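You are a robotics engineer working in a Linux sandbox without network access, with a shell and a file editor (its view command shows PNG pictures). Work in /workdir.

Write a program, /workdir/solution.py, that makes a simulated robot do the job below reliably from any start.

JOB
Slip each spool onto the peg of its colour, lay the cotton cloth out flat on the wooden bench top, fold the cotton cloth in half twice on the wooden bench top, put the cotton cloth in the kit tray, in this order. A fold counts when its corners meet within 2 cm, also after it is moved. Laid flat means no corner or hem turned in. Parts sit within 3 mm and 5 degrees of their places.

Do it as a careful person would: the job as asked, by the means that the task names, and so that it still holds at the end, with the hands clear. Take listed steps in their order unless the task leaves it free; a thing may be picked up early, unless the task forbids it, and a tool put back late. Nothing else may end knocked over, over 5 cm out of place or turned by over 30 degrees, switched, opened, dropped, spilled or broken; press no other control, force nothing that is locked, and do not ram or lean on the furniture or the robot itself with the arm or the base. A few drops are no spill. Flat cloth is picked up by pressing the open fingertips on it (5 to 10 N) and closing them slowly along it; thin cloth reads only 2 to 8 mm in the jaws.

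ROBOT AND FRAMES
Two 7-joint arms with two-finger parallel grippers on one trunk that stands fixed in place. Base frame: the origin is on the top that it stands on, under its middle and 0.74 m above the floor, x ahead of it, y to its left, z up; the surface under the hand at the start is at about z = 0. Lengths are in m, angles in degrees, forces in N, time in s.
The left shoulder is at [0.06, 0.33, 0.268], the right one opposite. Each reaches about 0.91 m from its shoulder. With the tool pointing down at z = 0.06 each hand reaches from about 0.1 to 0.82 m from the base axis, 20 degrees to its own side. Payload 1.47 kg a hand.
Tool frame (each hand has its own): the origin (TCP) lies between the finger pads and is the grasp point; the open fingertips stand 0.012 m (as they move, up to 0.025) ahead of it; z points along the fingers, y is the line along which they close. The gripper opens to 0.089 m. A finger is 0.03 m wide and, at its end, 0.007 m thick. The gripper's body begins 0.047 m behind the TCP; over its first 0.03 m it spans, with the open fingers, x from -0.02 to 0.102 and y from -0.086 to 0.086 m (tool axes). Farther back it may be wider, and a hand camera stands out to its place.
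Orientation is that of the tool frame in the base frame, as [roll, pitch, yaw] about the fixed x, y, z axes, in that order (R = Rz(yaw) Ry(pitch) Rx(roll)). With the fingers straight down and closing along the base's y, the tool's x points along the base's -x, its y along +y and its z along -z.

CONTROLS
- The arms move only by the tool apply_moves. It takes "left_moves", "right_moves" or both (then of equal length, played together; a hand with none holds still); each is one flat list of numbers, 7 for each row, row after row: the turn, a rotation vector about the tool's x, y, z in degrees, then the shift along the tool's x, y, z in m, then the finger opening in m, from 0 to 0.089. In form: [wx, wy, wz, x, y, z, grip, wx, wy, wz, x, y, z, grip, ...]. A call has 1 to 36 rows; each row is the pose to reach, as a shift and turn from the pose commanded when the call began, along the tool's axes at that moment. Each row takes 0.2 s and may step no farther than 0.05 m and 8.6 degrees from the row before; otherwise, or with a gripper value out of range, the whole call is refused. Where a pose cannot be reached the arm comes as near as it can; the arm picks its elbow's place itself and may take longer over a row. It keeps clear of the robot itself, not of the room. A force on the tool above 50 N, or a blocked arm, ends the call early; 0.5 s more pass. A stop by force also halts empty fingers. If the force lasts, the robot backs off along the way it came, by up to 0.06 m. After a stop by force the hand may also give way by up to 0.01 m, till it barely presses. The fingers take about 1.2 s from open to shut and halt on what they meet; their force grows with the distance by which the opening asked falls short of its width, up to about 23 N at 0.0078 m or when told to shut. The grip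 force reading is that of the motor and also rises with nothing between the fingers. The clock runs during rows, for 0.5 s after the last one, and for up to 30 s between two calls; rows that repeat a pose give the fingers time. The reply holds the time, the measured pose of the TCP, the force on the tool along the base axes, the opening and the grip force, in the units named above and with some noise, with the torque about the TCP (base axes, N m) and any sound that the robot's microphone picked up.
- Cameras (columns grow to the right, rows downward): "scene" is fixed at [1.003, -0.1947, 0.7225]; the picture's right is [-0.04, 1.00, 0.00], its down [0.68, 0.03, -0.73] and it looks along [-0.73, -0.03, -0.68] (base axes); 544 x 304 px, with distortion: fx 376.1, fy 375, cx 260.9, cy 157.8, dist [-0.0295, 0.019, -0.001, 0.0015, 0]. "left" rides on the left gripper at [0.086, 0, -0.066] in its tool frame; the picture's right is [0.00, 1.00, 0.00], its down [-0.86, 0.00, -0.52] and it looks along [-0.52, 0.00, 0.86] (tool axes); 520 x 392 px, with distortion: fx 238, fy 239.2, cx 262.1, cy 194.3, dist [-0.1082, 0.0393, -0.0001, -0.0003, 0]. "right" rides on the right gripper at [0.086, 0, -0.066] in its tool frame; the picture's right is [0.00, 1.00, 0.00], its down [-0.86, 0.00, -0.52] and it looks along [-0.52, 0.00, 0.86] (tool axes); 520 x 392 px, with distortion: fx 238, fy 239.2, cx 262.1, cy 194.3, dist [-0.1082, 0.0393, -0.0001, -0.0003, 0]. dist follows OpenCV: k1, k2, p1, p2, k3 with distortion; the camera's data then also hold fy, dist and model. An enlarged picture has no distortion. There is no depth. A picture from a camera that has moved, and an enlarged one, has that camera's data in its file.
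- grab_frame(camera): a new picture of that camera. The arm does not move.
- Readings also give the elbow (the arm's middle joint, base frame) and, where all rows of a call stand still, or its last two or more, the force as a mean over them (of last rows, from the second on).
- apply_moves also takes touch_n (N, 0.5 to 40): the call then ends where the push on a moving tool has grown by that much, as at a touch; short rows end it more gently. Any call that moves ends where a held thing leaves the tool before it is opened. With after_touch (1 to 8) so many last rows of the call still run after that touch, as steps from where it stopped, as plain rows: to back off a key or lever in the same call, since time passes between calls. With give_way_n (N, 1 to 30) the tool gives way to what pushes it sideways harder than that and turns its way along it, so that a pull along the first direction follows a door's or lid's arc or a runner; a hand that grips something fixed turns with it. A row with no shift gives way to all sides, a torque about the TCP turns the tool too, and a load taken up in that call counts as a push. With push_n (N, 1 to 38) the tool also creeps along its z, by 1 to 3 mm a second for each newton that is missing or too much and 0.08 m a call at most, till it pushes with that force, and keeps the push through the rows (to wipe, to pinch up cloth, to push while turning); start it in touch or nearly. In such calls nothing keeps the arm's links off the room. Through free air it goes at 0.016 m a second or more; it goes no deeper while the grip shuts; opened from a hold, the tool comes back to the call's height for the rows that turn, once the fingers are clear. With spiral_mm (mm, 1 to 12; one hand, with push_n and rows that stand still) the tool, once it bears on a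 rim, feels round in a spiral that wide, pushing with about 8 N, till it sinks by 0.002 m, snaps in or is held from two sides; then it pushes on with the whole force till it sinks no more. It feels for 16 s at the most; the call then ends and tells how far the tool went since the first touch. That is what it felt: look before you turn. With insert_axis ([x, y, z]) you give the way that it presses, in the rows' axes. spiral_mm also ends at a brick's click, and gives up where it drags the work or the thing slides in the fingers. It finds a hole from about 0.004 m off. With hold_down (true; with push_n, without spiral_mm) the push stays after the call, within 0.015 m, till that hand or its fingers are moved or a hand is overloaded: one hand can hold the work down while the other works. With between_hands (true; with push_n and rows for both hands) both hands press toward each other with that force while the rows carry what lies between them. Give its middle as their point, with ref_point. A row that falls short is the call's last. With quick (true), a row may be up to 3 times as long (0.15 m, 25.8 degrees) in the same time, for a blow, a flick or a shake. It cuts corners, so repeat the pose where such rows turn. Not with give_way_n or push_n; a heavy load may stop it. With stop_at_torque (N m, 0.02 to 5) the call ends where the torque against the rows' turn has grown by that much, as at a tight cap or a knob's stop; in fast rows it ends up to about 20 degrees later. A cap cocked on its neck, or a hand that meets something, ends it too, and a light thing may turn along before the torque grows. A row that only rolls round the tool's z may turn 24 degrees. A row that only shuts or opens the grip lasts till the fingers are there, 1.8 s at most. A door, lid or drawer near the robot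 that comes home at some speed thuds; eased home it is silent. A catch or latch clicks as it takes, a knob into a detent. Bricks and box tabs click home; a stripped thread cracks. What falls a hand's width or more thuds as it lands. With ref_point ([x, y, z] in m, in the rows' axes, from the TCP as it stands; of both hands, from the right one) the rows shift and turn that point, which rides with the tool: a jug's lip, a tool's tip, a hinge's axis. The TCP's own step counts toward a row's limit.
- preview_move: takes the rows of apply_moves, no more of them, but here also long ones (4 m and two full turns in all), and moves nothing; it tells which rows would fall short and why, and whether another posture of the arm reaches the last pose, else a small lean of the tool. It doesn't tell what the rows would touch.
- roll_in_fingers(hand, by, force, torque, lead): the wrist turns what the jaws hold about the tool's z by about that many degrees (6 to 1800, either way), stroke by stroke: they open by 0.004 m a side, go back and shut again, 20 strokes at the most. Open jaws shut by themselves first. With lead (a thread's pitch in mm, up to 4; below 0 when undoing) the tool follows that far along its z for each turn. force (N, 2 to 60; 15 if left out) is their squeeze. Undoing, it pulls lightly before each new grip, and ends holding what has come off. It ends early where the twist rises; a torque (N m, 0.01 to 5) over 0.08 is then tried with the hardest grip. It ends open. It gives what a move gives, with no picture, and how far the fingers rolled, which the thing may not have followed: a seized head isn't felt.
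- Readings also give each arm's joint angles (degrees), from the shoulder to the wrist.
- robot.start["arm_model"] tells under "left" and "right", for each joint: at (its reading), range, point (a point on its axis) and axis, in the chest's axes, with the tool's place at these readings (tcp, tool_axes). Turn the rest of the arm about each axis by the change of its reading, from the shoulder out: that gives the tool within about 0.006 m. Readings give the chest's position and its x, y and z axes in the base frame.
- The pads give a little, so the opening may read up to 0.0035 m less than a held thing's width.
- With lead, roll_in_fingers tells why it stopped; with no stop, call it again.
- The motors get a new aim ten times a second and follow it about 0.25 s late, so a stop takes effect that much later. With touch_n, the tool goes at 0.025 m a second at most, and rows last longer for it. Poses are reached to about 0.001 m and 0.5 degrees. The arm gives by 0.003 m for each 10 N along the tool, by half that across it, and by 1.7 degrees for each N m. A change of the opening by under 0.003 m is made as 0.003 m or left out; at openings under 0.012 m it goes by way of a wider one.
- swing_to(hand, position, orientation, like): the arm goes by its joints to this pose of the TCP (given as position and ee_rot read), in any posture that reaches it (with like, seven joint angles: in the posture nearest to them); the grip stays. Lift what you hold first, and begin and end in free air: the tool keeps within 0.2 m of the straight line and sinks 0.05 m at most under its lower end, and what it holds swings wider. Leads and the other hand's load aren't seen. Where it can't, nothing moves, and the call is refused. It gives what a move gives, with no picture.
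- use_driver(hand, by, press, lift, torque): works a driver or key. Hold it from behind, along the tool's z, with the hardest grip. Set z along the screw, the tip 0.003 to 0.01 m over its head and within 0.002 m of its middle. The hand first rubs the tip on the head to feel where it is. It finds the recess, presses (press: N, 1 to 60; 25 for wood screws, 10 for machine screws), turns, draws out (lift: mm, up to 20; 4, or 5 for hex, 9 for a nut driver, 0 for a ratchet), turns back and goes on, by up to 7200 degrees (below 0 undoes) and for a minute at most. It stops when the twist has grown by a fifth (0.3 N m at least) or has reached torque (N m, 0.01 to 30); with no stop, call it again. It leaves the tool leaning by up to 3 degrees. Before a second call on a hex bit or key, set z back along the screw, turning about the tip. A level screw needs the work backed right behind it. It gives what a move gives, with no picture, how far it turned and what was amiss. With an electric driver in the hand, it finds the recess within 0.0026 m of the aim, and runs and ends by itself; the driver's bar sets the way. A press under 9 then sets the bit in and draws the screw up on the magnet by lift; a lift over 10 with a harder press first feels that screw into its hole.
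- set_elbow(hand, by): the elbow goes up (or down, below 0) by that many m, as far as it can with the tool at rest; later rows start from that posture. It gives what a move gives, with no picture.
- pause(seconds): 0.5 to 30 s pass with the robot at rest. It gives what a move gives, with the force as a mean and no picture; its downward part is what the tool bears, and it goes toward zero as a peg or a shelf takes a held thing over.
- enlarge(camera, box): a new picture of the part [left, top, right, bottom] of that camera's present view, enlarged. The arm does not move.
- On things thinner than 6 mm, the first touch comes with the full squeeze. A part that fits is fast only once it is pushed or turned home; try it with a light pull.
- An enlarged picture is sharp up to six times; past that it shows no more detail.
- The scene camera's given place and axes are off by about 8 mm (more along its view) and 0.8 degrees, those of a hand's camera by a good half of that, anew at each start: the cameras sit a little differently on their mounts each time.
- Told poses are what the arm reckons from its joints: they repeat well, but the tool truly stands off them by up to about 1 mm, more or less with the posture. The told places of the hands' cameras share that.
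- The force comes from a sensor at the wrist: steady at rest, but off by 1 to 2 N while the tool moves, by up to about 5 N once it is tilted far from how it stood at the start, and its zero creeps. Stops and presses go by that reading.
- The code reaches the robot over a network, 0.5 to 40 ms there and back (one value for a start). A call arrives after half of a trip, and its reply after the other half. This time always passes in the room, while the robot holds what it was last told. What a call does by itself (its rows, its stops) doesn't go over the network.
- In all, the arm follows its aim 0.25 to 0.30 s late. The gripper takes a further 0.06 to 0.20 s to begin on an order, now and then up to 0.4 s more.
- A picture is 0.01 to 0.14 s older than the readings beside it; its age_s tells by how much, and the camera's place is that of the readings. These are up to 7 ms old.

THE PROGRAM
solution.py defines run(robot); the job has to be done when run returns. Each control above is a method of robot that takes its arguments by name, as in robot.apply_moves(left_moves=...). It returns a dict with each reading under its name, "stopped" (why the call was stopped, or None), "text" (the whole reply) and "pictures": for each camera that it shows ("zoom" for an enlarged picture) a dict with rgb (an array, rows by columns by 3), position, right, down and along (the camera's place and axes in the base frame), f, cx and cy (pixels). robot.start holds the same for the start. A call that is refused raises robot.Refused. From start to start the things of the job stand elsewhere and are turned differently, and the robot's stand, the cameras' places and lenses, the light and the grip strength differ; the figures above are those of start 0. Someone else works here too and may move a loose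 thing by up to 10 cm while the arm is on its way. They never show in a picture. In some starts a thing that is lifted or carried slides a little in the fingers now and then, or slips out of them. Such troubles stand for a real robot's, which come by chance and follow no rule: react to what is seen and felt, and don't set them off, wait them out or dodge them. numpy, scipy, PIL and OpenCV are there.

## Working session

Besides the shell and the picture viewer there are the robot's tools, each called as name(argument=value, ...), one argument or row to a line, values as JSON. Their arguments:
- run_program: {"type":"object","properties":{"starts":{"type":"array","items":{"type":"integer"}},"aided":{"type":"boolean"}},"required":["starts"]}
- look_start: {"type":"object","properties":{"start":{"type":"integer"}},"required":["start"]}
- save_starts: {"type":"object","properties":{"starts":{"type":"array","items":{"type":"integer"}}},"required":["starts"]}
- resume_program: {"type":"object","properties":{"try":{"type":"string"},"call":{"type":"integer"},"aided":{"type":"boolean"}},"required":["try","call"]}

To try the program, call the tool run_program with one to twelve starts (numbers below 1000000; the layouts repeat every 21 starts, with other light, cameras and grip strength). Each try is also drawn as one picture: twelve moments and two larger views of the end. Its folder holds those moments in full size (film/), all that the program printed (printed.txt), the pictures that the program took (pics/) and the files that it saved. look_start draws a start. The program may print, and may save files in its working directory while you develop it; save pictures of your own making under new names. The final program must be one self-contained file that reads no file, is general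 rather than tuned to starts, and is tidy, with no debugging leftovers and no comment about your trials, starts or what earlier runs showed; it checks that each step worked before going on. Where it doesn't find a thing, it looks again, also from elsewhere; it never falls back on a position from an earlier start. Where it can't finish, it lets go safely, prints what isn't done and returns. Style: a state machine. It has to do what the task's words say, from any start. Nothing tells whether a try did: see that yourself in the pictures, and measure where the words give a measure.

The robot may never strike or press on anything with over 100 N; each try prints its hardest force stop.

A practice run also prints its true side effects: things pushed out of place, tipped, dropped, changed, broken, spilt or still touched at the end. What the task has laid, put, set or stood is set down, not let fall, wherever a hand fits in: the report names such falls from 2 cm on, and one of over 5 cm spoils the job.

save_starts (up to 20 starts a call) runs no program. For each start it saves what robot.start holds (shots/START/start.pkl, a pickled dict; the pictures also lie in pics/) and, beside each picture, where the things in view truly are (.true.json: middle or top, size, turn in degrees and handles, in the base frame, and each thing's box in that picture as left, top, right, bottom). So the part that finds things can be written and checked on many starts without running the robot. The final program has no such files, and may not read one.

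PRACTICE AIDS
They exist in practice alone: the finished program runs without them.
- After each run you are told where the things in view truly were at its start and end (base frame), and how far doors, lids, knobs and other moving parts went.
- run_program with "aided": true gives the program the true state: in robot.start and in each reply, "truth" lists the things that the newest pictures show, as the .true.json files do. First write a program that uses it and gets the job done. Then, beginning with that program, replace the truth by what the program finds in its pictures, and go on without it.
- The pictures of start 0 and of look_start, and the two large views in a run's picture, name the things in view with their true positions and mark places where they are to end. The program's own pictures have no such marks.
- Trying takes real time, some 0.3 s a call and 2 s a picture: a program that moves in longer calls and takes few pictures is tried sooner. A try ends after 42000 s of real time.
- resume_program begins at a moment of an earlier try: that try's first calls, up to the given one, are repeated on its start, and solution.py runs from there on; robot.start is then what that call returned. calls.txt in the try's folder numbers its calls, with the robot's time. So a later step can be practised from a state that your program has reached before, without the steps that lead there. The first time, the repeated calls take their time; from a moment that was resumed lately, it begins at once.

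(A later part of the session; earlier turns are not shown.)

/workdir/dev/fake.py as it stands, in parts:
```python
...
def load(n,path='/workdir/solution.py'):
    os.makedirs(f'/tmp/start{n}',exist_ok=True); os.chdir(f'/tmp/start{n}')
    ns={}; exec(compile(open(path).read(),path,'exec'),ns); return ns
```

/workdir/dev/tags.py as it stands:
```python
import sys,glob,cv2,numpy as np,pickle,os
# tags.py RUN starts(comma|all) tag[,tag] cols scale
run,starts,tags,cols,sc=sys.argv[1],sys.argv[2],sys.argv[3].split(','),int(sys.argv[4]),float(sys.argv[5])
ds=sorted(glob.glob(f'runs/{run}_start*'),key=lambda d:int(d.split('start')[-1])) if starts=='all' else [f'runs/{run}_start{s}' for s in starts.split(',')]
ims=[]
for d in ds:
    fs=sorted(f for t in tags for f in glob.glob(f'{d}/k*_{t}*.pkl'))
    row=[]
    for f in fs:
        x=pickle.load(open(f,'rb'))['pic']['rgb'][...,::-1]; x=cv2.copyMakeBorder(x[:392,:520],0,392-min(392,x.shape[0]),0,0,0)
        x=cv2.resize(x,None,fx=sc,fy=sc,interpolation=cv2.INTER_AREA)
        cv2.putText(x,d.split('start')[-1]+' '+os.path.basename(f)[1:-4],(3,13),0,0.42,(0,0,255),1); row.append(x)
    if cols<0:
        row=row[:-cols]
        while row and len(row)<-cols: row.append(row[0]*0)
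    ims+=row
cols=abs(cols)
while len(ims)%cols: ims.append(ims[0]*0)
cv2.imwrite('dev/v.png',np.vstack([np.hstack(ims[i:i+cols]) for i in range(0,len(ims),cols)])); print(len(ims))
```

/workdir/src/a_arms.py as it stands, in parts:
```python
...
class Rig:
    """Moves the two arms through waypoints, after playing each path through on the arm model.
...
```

```bash
cd /workdir; for s in 20 41 62 83 104 125 146 167 188 209 230 251; do d=runs/026_start$s; echo "== $s $(grep -E '^VAR' $d/log.txt)"; grep -E '^SKIM|TROUBLE|^SPREAD|WHY' $d/log.txt | cut -c1-150; grep STOP $d/log.txt | tail -2 | cut -c1-250; done
```

```text
== 20 VAR two 0.012 0.046
SPREAD fold1 14
SKIM s [-5.0, 7.0, 7.0, -5.0] [7.0, -2.0, -2.0, 7.0] [(0.0707, 4.1), (0.0724, 3.1)] notch 3
SKIM a [-18.0, 14.0, 11.0, -12.0] [2.0, -1.0, 0.0, 5.0] [(0.024, 1.1), (0.0216, 0.5)] notch 27
SKIM u [-16.0, 0.0, -3.0, -10.0] [-3.0, 0.0, 2.0, -1.0] [(0.0621, 0.3), (0.0627, 0.0)] notch 6
SKIM s [-18.0, 7.0, 4.0, -14.0] [2.0, 0.0, 0.0, 3.0] [(0.0672, 4.1), (0.0665, 4.5)] notch 57
SKIM a [-29.0, 15.0, 12.0, -25.0] [-1.0, -4.0, -3.0, -1.0] [(0.024, 0.9), (0.0245, 1.5)] notch 31
SKIM b [-40.0, 30.0, 21.0, -30.0] [-7.0, -8.0, -6.0, -1.0] [(0.0128, 25.1), (0.0032, 7.9)] notch 30
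SKIM c [-42.0, 32.0, 22.0, -31.0] [-6.0, -6.0, -5.0, 0.0] [(0.0083, 27.7), (0.0032, 8.4)] notch 44
WHY ('gap', np.float64(-0.044), 'arms', np.float64(-0.044), [11, 12], 'wall', [np.float64(0.165), np.float64(0.117)], [[0.47, -0.17, 0.21], [0.35, -0.
TROUBLE no safe path   File "solution.py", line 602, in run
  [14] t=42.2 l p=[0.3992, 0.1162, 0.3747] o=[90, 0, 0] F=[0.1, -0.2, -0.5] w=0.0024 gf=11.1 j=[22, -14, 8, 108, 2, 87, -60] touch_n=1.2 STOP row 2 (left hand): the force on the tool changed by as much as was asked; the c
== 41 VAR two 0.022 0.041999999999999996
SPREAD fold1 10
SKIM s [-10.0, 15.0, 15.0, -9.0] [5.0, -1.0, -2.0, 4.0] [(0.0616, 2.8), (0.0605, 2.8)] notch 51
SKIM a [-18.0, 24.0, 23.0, -16.0] [5.0, -9.0, -10.0, 4.0] [(0.0192, 0.8), (0.0175, 1.6)] notch 35
SKIM b [-27.0, 24.0, 24.0, -17.0] [-2.0, -5.0, -6.0, 4.0] [(0.0027, 27.6), (0.0041, 27.9)] notch 48
SKIM c [-25.0, 24.0, 24.0, -16.0] [-3.0, -1.0, -2.0, 2.0] [(0.0024, 27.8), (0.0041, 27.8)] notch 68
SPREAD down2 17
SPREAD fold2 17
WHY ('gap', np.float64(-0.009), 'arms', np.float64(-0.009), [15, 11], 'wall', [np.float64(0.165), np.float64(0.081)], [[0.31, -0.21, 0.27], [0.41, -0.
TROUBLE no safe path   File "solution.py", line 614, in run
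  [14] t=40.9 l p=[0.4006, 0.1307, 0.3753] o=[90, 0, 0] F=[-0.4, -1.1, -0.2] w=0.0024 gf=8.7 j=[21, -16, 8, 109, 2, 87, -61] touch_n=1.2 STOP row 2 (left hand): the force on the tool changed by as much as was asked; the c
== 62 VAR two 0.012 0.052
SPREAD fold1 10
SKIM s [-9.0, 17.0, 16.0, -9.0] [2.0, -6.0, -7.0, 1.0] [(0.0724, 3.6), (0.0733, 2.4)] notch 49
SKIM a [-14.0, 18.0, 17.0, -13.0] [4.0, -3.0, -3.0, 3.0] [(0.0292, 2.7), (0.0287, 1.7)] notch 34
SKIM b [-24.0, 26.0, 23.0, -21.0] [0.0, 3.0, 5.0, -1.0] [(0.0, 23.0), (0.0128, 28.1)] notch 25
SKIM c [-24.0, 25.0, 22.0, -21.0] [-2.0, 5.0, 7.0, -2.0] [(0.0, 23.2), (0.0128, 28.1)] notch 40
TROUBLE stopped in row 3 (left hand): the held thing left the tool; the commanded pose is now the measured one   File "solution.py", line 602, in run
  [53] t=143.3 l p=[0.5186, -0.0668, 0.0927] o=[179, -11, 0] F=[-0.1, 0.2, -0.1] w=0.0 gf=22.2 j=[27, 43, 17, 78, -5, 69, 41]  STOP row 3 (left hand): the held thing left the tool; the commanded pose is now the 
  [53] t=143.3 r p=[0.3886, -0.0671, 0.0954] o=[-1, 11, 0] F=[0.3, 0.3, -0.9] w=0.0128 gf=27.8 j=[23, -1, 18, 145, -15, 28, -126]  STOP row 3 (left hand): the held thing left the tool; the commanded pose is now the 
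== 83 VAR two 0.022 0.048
SPREAD fold1 15
SKIM s [-10.0, 13.0, 12.0, -9.0] [6.0, -2.0, -3.0, 6.0] [(0.0623, 3.2), (0.0607, 2.9)] notch 48
SKIM a [-15.0, 19.0, 18.0, -9.0] [1.0, 2.0, 1.0, 2.0] [(0.026, 1.6), (0.0255, 1.8)] notch 40
SKIM b [-23.0, 25.0, 23.0, -14.0] [2.0, 4.0, 1.0, 3.0] [(0.0, 21.5), (0.0136, 23.7)] notch 34
SKIM c [-23.0, 25.0, 23.0, -14.0] [1.0, 4.0, 1.0, 2.0] [(0.0, 21.6), (0.0136, 23.6)] notch 59
WHY ('gap', np.float64(-0.045), 'arms', np.float64(-0.045), [11, 12], 'wall', [np.float64(0.165), np.float64(0.121)], [[0.47, -0.17, 0.21], [0.35, -0.
TROUBLE no safe path   File "solution.py", line 602, in run
  [41] t=109.0 l p=[0.5214, -0.0678, 0.038] o=[-180, -12, 0] F=[0.1, 0.0, -0.3] w=0.0 gf=21.6 j=[33, 48, 7, 78, 2, 64, 38]  STOP row 2 (left hand): the held thing left the tool; the commanded pose is now the 
  [41] t=109.0 r p=[0.3862, -0.0722, 0.0385] o=[0, 10, 0] F=[0.0, -0.1, -0.2] w=0.0136 gf=23.6 j=[24, 8, 14, 146, -26, 19, -118]  STOP row 2 (left hand): the held thing left the tool; the commanded pose is now the 
== 104 VAR two 0.012 0.046
SPREAD fold1 16
SKIM s [-5.0, 13.0, 14.0, -5.0] [3.0, -5.0, -7.0, 4.0] [(0.0721, 4.0), (0.0703, 2.9)] notch -1
SKIM a [-14.0, 21.0, 19.0, -10.0] [4.0, -7.0, -8.0, 5.0] [(0.0245, 1.6), (0.0231, 1.7)] notch 45
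SKIM b [-21.0, 27.0, 22.0, -16.0] [-1.0, -3.0, -4.0, 1.0] [(0.0038, 9.3), (0.0133, 26.8)] notch 39
SKIM c [-21.0, 27.0, 22.0, -16.0] [-3.0, -3.0, -4.0, -1.0] [(0.0035, 9.0), (0.0133, 26.5)] notch 54
WHY ('gap', np.float64(-0.044), 'arms', np.float64(-0.044), [11, 12], 'wall', [np.float64(0.165), np.float64(0.121)], [[0.47, -0.17, 0.21], [0.35, -0.
TROUBLE no safe path   File "solution.py", line 602, in run
  [14] t=44.7 l p=[0.4015, 0.1316, 0.3753] o=[90, 0, 0] F=[-0.2, -0.9, -0.3] w=0.0024 gf=10.6 j=[22, -16, 7, 109, 2, 87, -61] touch_n=1.2 STOP row 2 (left hand): the force on the tool changed by as much as was asked; the c
== 125 VAR two 0.022 0.041999999999999996
SPREAD fold1 9
SKIM s [-9.0, 15.0, 15.0, -9.0] [4.0, -1.0, -1.0, 4.0] [(0.0616, 3.3), (0.0611, 2.3)] notch 63
SKIM a [-13.0, 22.0, 22.0, -10.0] [5.0, -6.0, -6.0, 5.0] [(0.0179, 0.7), (0.0179, 0.3)] notch 45
SKIM b [-18.0, 23.0, 23.0, -13.0] [13.0, -12.0, -12.0, 11.0] [(0.0029, 27.9), (0.0061, 3.1)] notch 32
SKIM c [-19.0, 23.0, 22.0, -14.0] [16.0, -13.0, -13.0, 15.0] [(0.0016, 28.1), (0.0035, 28.2)] notch 49
WHY ('gap', np.float64(-0.044), 'arms', np.float64(-0.044), [11, 12], 'wall', [np.float64(0.165), np.float64(0.121)], [[0.47, -0.17, 0.21], [0.35, -0.
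TROUBLE no safe path   File "solution.py", line 602, in run
  [14] t=43.7 l p=[0.4009, 0.1301, 0.3727] o=[90, 0, 0] F=[-0.1, -0.9, -0.2] w=0.0019 gf=28.1 j=[23, -16, 6, 109, 2, 86, -61] touch_n=1.2 STOP row 2 (left hand): the force on the tool changed by as much as was asked; the c
== 146 VAR two 0.012 0.052
SPREAD fold1 15
SKIM s [-4.0, 9.0, 9.0, -4.0] [5.0, -4.0, -4.0, 5.0] [(0.0727, 3.8), (0.0732, 3.2)] notch 3
SKIM a [-11.0, 15.0, 15.0, -10.0] [4.0, -5.0, -6.0, 4.0] [(0.0305, 0.6), (0.0307, 1.7)] notch 23
SKIM u [-5.0, 3.0, 3.0, -4.0] [-1.0, -1.0, -1.0, -2.0] [(0.0685, 2.0), (0.0688, 1.6)] notch 0
SKIM s [-10.0, 14.0, 14.0, -10.0] [6.0, -2.0, -3.0, 5.0] [(0.0668, 2.7), (0.0668, 2.3)] notch 52
SKIM a [-19.0, 19.0, 16.0, -19.0] [5.0, 0.0, 1.0, 4.0] [(0.0305, 0.5), (0.0288, 1.4)] notch 31
SKIM b [-26.0, 25.0, 19.0, -23.0] [8.0, 13.0, 15.0, 9.0] [(0.004, 7.7), (0.014, 25.6)] notch 25
SKIM c [-24.0, 25.0, 19.0, -21.0] [7.0, 13.0, 15.0, 8.0] [(0.0035, 7.3), (0.014, 24.9)] notch 27
WHY ('gap', np.float64(-0.042), 'arms', np.float64(-0.042), [11, 12], 'wall', [np.float64(0.165), np.float64(0.119)], [[0.47, -0.17, 0.21], [0.35, -0.
TROUBLE no safe path   File "solution.py", line 602, in run
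  [14] t=44.9 l p=[0.3996, 0.1292, 0.3753] o=[90, 0, 0] F=[0.2, -1.4, 0.1] w=0.0025 gf=5.8 j=[22, -16, 7, 109, 2, 87, -61] touch_n=1.2 STOP row 2 (left hand): the force on the tool changed by as much as was asked; the c
== 167 VAR two 0.022 0.048
SPREAD fold1 15
SKIM s [-9.0, 15.0, 15.0, -9.0] [4.0, -4.0, -6.0, 5.0] [(0.0624, 2.6), (0.06, 1.2)] notch 45
SKIM a [-17.0, 26.0, 25.0, -16.0] [3.0, -6.0, -7.0, 3.0] [(0.0264, 0.8), (0.0259, 1.0)] notch 35
SKIM b [-28.0, 29.0, 29.0, -24.0] [-1.0, -1.0, -4.0, 1.0] [(0.0115, 21.0), (0.0139, 21.2)] notch 46
SKIM c [-28.0, 26.0, 26.0, -24.0] [0.0, 1.0, -1.0, 1.0] [(0.0113, 20.9), (0.0139, 21.5)] notch 60
SPREAD down2 185
SPREAD fold2 185
WHY ('gap', np.float64(-0.007), 'arms', np.float64(-0.007), [15, 11], 'wall', [np.float64(0.165), np.float64(0.081)], [[0.31, -0.21, 0.27], [0.41, -0.
TROUBLE no safe path   File "solution.py", line 614, in run
  [14] t=43.9 l p=[0.3974, 0.1223, 0.375] o=[90, 0, 0] F=[-0.1, -1.4, -0.1] w=0.0024 gf=2.6 j=[22, -16, 7, 109, 2, 87, -60] touch_n=1.2 STOP row 2 (left hand): the force on the tool changed by as much as was asked; the c
== 188 VAR kink 0.012 0.046
SPREAD fold1 12
SKIM s [-3.0, 9.0, 8.0, -3.0] [6.0, -3.0, -3.0, 6.0] [(0.0732, 2.8), (0.0735, 3.1)] notch 2
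SKIM a [-12.0, 16.0, 16.0, -10.0] [5.0, -5.0, -5.0, 7.0] [(0.0245, 1.0), (0.0229, 1.3)] notch 58
SKIM b [-20.0, 19.0, 18.0, -18.0] [2.0, 3.0, 3.0, 4.0] [(0.0047, 5.1), (0.0043, 21.8)] notch 232
SKIM c [-21.0, 19.0, 18.0, -18.0] [-1.0, 4.0, 4.0, 1.0] [(0.0047, 5.1), (0.0043, 21.7)] notch 269
SPREAD down2 25
SPREAD fold2 23
  [14] t=38.9 l p=[0.3986, 0.1272, 0.3747] o=[90, 0, 0] F=[0.2, -1.2, 0.0] w=0.0025 gf=8.5 j=[23, -16, 7, 109, 2, 86, -61] touch_n=1.2 STOP row 2 (left hand): the force on the tool changed by as much as was asked; the c
== 209 VAR kink 0.022 0.041999999999999996
SPREAD fold1 10
SKIM s [-9.0, 14.0, 14.0, -9.0] [5.0, -2.0, -3.0, 6.0] [(0.0628, 3.1), (0.062, 2.4)] notch 41
SKIM a [-14.0, 21.0, 22.0, -8.0] [4.0, -6.0, -8.0, 6.0] [(0.0189, 1.4), (0.02, 1.0)] notch 36
SKIM b [-19.0, 23.0, 23.0, -12.0] [3.0, 0.0, -3.0, 5.0] [(0.002, 9.5), (0.004, 7.2)] notch 27
SKIM c [-22.0, 22.0, 22.0, -15.0] [-2.0, 2.0, -1.0, 0.0] [(0.002, 9.9), (0.004, 6.8)] notch 44
SPREAD down2 27
SPREAD fold2 27
  [14] t=43.7 l p=[0.3984, 0.1303, 0.3747] o=[90, 0, 0] F=[0.0, -0.6, 0.0] w=0.0023 gf=8.5 j=[22, -16, 7, 109, 2, 86, -61] touch_n=1.2 STOP row 2 (left hand): the force on the tool changed by as much as was asked; the c
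== 230 VAR one 0.012 0.052
SPREAD fold1 15
SKIM s [-6.0, 9.0, 10.0, -6.0] [-4.0, -5.0, -6.0, -3.0] [(0.0835, 0.1), (0.0707, 3.1)] notch 1
SKIM a [-14.0, 20.0, 20.0, -13.0] [-9.0, -12.0, -13.0, -8.0] [(0.0835, 0.0), (0.0275, 1.5)] notch 66
SKIM b [-23.0, 27.0, 28.0, -21.0] [-15.0, -16.0, -18.0, -14.0] [(0.0835, 0.0), (0.0067, 23.5)] notch 243
SKIM c [-25.0, 28.0, 29.0, -23.0] [-17.0, -17.0, -19.0, -15.0] [(0.0835, 0.1), (0.0048, 18.3)] notch 263
SPREAD down2 48
SPREAD fold2 48
  [14] t=44.0 l p=[0.3977, 0.1286, 0.3748] o=[90, 0, 0] F=[-0.2, -0.9, -0.3] w=0.0019 gf=28.0 j=[22, -16, 8, 109, 2, 87, -61] touch_n=1.2 STOP row 2 (left hand): the force on the tool changed by as much as was asked; the c
== 251 VAR one 0.022 0.048
SPREAD fold1 15
SKIM s [-14.0, 17.0, 18.0, -13.0] [-8.0, -9.0, -11.0, -7.0] [(0.0842, 0.1), (0.062, 1.8)] notch 72
SKIM a [-25.0, 26.0, 27.0, -24.0] [-16.0, -15.0, -18.0, -15.0] [(0.0842, 0.0), (0.0241, 1.1)] notch 55
SKIM b [-28.0, 28.0, 28.0, -26.0] [-18.0, -17.0, -19.0, -16.0] [(0.0842, 0.0), (0.0135, 23.9)] notch 62
SKIM c [-27.0, 28.0, 27.0, -25.0] [-19.0, -17.0, -19.0, -17.0] [(0.0842, 0.0), (0.0135, 23.6)] notch 238
SPREAD down2 303
SPREAD fold2 302
  [14] t=43.4 l p=[0.3987, 0.1181, 0.375] o=[90, 0, 0] F=[0.6, -1.0, -0.3] w=0.0023 gf=10.4 j=[22, -15, 8, 108, 2, 86, -60] touch_n=1.2 STOP row 2 (left hand): the force on the tool changed by as much as was asked; the c
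```

```bash
cd /workdir; python3 dev/tags.py 026 41,125,209,188,62,83,104,167,251 sr,ar,br,cr -4 0.55
```

```text
36
```

View /workdir/dev/v.png

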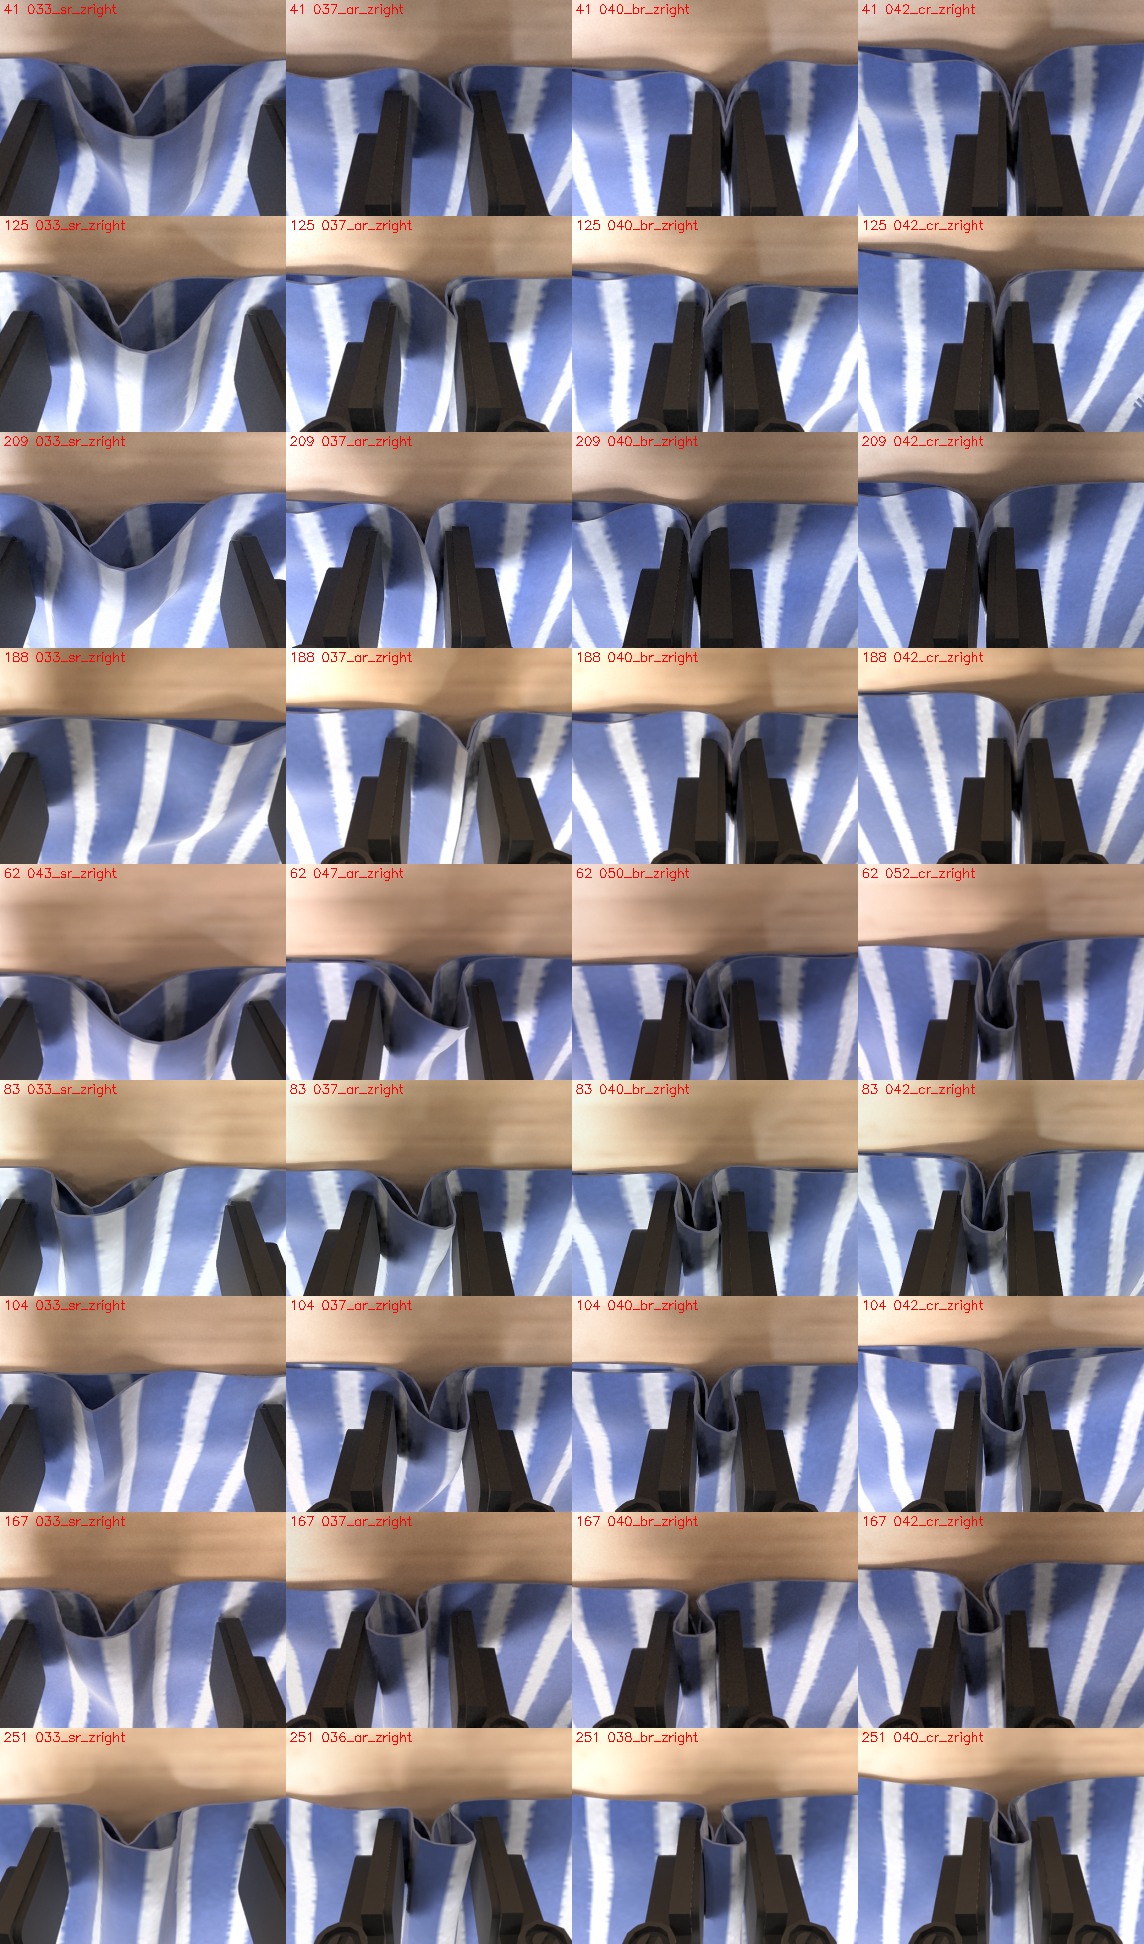

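```bash
cd /workdir; python3 dev/tags.py 026 41,125,209,188,62,83,104,167 al,bl -2 0.5; python3 - <<'EOF'
import cv2,numpy as np
x=cv2.imread('/workdir/dev/v.png'); h=x.shape[0]//2
cv2.imwrite('/workdir/dev/v.png',np.hstack([x[:h],x[h:]]))
EOF
```

```text
16
```

View /workdir/dev/v.png

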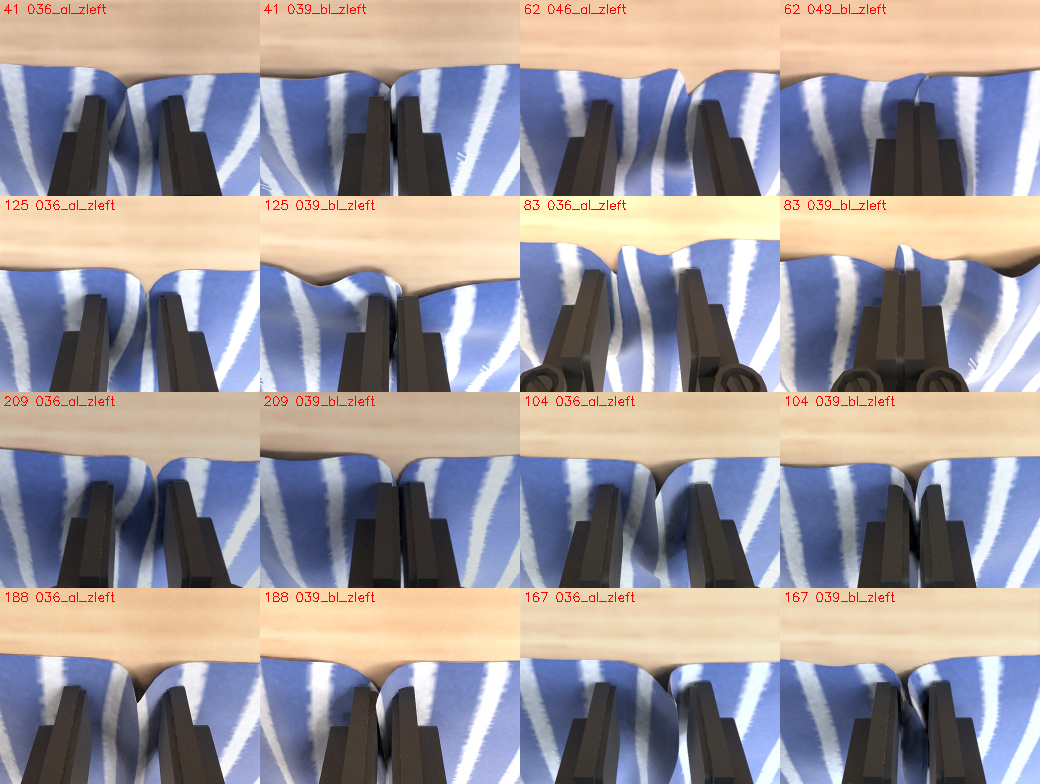

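```bash
cd /workdir
ls runs/008_start1 runs/010_start1 2>/dev/null | tr '\n' ' '; ls -d runs/008* runs/010* | tr '\n' ' '; python3 - <<'EOF'
import cv2; print(cv2.__version__, hasattr(cv2,'SIFT_create'))
import json,glob
for n in range(21):
    T=json.load(open(f'/workdir/shots/{n}/pics/000_scene.true.json'))['things']
    b=[t for t in T if 'bench' in t['name']]; c=[t for t in T if 'cloth' in t['name']][0]; tr=[t for t in T if 'tray' in t['name']][-1]
    print(n,[(t.get('top') or t.get('centre'),t.get('size'),t.get('turn') or t.get('yaw')) for t in b],c['centre'],c['lies_open'],tr.get('centre'),{k:v for k,v in tr.items() if k in('yaw','turn','yaw_deg','turn_deg')})
print(c.keys(),tr.keys())
EOF
python3 dev/tags.py 008 all heap 4 0.6
```

```text
runs/008_start1: calls.txt film film.png k003_tray_left.pkl k004_tray_zleft.pkl k006_heap_right.pkl k007_heap_zright.pkl k016_hang_scene.pkl k018_down_left.pkl k021_lay1_right.pkl k022_lay1_zright.pkl log.txt pics printed.txt solution.py runs/008_start1 runs/008_start11 runs/008_start12 runs/008_start14 runs/008_start18 runs/008_start2 runs/008_start20 runs/008_start3 runs/008_start4 runs/008_start5 runs/008_start8 runs/008_start9 runs/010_start104 runs/010_start125 runs/010_start146 runs/010_start167 runs/010_start188 runs/010_start20 runs/010_start209 runs/010_start230 runs/010_start251 runs/010_start41 runs/010_start62 runs/010_start83 4.12.0 True
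0 [([0.217, -0.12, 0.0], [1.4, 0.805], 90.0)] [0.206, -0.63, 0.023] 0.27 [0.437, 0.026, 0.025] {'yaw': 166.0}
1 [([0.218, 0.23, 0.0], [1.4, 0.805], 90.0)] [0.325, -0.259, 0.025] 0.26 [0.391, 0.366, 0.025] {'yaw': -94.0}
2 [([0.218, 0.18, 0.0], [1.4, 0.805], 90.0)] [0.31, -0.317, 0.024] 0.25 [0.458, 0.319, 0.025] {'yaw': 175.0}
3 [([0.218, 0.18, 0.0], [1.4, 0.805], 90.0)] [0.315, -0.363, 0.024] 0.21 [0.349, 0.321, 0.025] {'yaw': -113.0}
4 [] [0.267, -0.302, 0.022] 0.29 [0.417, 0.343, 0.025] {'yaw': -102.0}
5 [([0.218, 0.23, 0.0], [1.4, 0.805], 90.0)] [0.253, -0.3, 0.022] 0.23 [0.375, 0.362, 0.025] {'yaw': 7.0}
6 [([0.167, 0.18, 0.0], [1.4, 0.805], 90.0)] [0.23, -0.342, 0.025] 0.24 [0.368, 0.345, 0.025] {'yaw': -30.0}
7 [([0.218, 0.13, 0.0], [1.4, 0.805], 90.0)] [0.285, -0.361, 0.022] 0.29 [0.356, 0.22, 0.025] {'yaw': 48.0}
8 [([0.217, 0.18, 0.0], [1.4, 0.805], 90.0)] [0.264, -0.358, 0.026] 0.27 [0.368, 0.342, 0.025] {'yaw': -22.0}
9 [([0.218, 0.18, 0.0], [1.4, 0.805], 90.0)] [0.263, -0.359, 0.02] 0.28 [0.41, 0.346, 0.025] {'yaw': -149.0}
10 [] [0.227, -0.374, 0.025] 0.24 [0.381, 0.261, 0.025] {'yaw': 159.0}
11 [([0.218, 0.23, 0.0], [1.4, 0.805], 90.0)] [0.314, -0.249, 0.024] 0.22 [0.438, 0.357, 0.025] {'yaw': -19.0}
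12 [] [0.312, -0.343, 0.026] 0.24 [0.353, 0.293, 0.025] {'yaw': 78.0}
13 [([0.218, 0.18, 0.0], [1.4, 0.805], 90.0)] [0.273, -0.382, 0.024] 0.25 [0.389, 0.304, 0.025] {'yaw': -135.0}
14 [([0.218, 0.13, 0.0], [1.4, 0.805], 90.0)] [0.286, -0.321, 0.022] 0.28 [0.408, 0.312, 0.025] {'yaw': -168.0}
15 [([0.168, 0.13, 0.0], [1.4, 0.805], 90.0)] [0.278, -0.383, 0.021] 0.23 [0.326, 0.29, 0.025] {'yaw': 22.0}
16 [] [0.28, -0.369, 0.024] 0.26 [0.417, 0.344, 0.025] {'yaw': 71.0}
17 [] [0.297, -0.401, 0.023] 0.23 [0.352, 0.28, 0.025] {'yaw': -88.0}
18 [([0.218, 0.18, 0.0], [1.4, 0.805], 90.0)] [0.3, -0.35, 0.021] 0.3 [0.454, 0.316, 0.025] {'yaw': -89.0}
19 [([0.218, 0.13, 0.0], [1.4, 0.805], 90.0)] [0.301, -0.375, 0.021] 0.29 [0.411, 0.288, 0.025] {'yaw': -106.0}
20 [([0.218, 0.18, 0.0], [1.4, 0.805], 90.0)] [0.284, -0.3, 0.026] 0.28 [0.463, 0.331, 0.025] {'yaw': -10.0}
dict_keys(['name', 'centre', 'corners', 'top_z', 'own_corners', 'lies_open', 'box']) dict_keys(['name', 'centre', 'size', 'yaw', 'tilt', 'foot_top_z', 'box'])
24
```

View /workdir/dev/v.png

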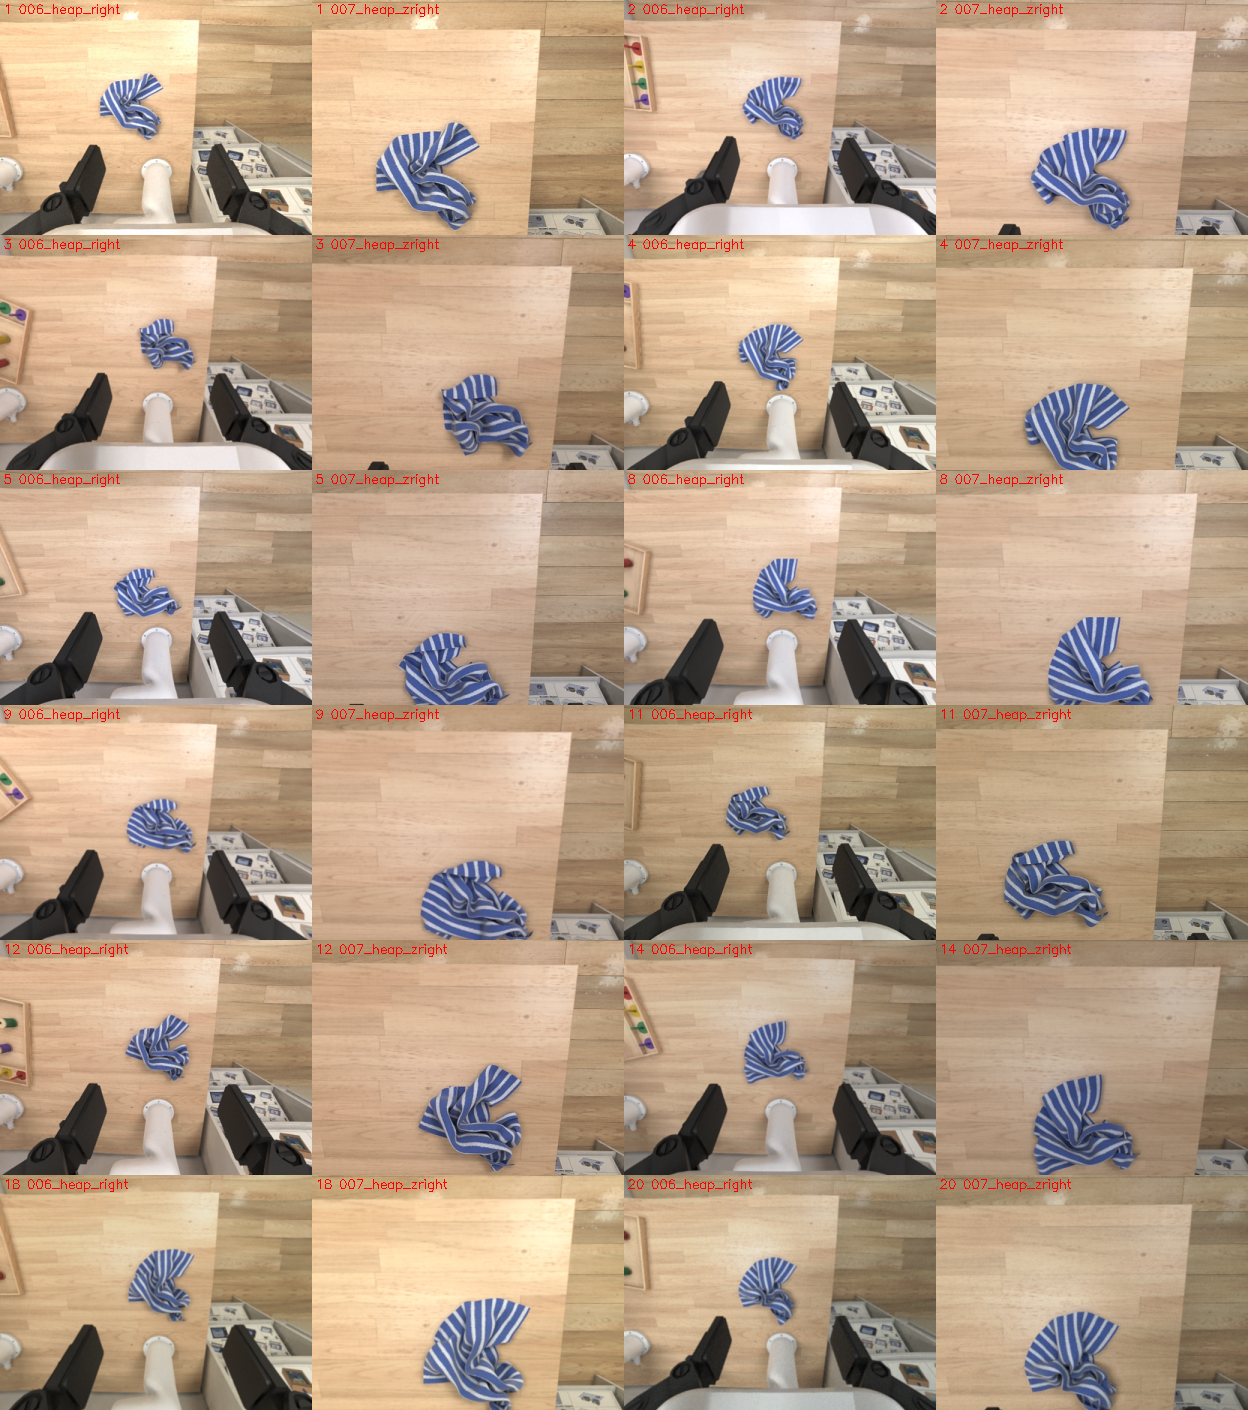

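```bash
cd /workdir
ls runs/010_start20/*survey* | xargs -n1 basename | tr '\n' ' '; python3 - <<'EOF'
import pickle,glob,numpy as np
for f in sorted(glob.glob('/workdir/runs/010_start20/k*survey*')):
    d=pickle.load(open(f,'rb')); p=d['pic']; print(f.split('/')[-1],p['rgb'].shape,np.round(p['position'],3),np.round(p['along'],2),np.round(p['right'],2),round(p['f']),[k for k in p if k not in('rgb','position','along','right','down','f','cx','cy')])
EOF
cat dev/geo.py; python3 dev/tags.py 010 20 survey 4 0.6
```

```text
k004_survey_lleft.pkl k005_survey_rright.pkl k007_survey_lleft.pkl k008_survey_rright.pkl k010_survey_lleft.pkl k011_survey_rright.pkl k004_survey_lleft.pkl (392, 520, 3) [0.488 0.3   0.485] [-0.29 -0.   -0.96] [ 0. -1.  0.] 238 ['fy', 'dist', 'model', 'age_s']
k005_survey_rright.pkl (392, 520, 3) [ 0.488 -0.302  0.486] [-0.29  0.   -0.96] [ 0.   -1.   -0.01] 238 ['fy', 'dist', 'model', 'age_s']
k007_survey_lleft.pkl (392, 520, 3) [0.424 0.302 0.385] [-0.1  -0.25 -0.96] [ 0.94 -0.34 -0.01] 238 ['fy', 'dist', 'model', 'age_s']
k008_survey_rright.pkl (392, 520, 3) [ 0.423 -0.302  0.387] [-0.1   0.24 -0.97] [-0.94 -0.34  0.01] 238 ['fy', 'dist', 'model', 'age_s']
k010_survey_lleft.pkl (392, 520, 3) [0.47  0.298 0.384] [-0.18  0.25 -0.95] [-0.94 -0.34  0.08] 238 ['fy', 'dist', 'model', 'age_s']
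k011_survey_rright.pkl (392, 520, 3) [ 0.47  -0.301  0.386] [-0.17 -0.25 -0.95] [ 0.94 -0.33 -0.09] 238 ['fy', 'dist', 'model', 'age_s']
import numpy as np, cv2, pickle, glob
def project(pic, P):
    P=np.asarray(P,float); d=P-pic['position']
    z=d@pic['along']; x=(d@pic['right'])/z; y=(d@pic['down'])/z
    if 'dist' in pic:
        k1,k2,p1,p2,k3=pic['dist']; r2=x*x+y*y; f=1+r2*(k1+r2*(k2+r2*k3))
        x,y=x*f+2*p1*x*y+p2*(r2+2*x*x), y*f+p1*(r2+2*y*y)+2*p2*x*y
    return np.stack([pic['cx']+pic['f']*x, pic['cy']+pic.get('fy',pic['f'])*y],-1)
def top(pic,c,half,res,z=0.0,yaw=0):
    n=int(2*half/res); a=(np.arange(n)-n/2+0.5)*res
    U,V=np.meshgrid(-a,-a,indexing='ij'); cs,sn=np.cos(np.radians(yaw)),np.sin(np.radians(yaw))
    P=np.stack([c[0]+U*cs-V*sn,c[1]+U*sn+V*cs,np.full_like(U,z)],-1)
    uv=project(pic,P).astype(np.float32)
    return cv2.remap(pic['rgb'],uv[...,0],uv[...,1],cv2.INTER_CUBIC)
8
```

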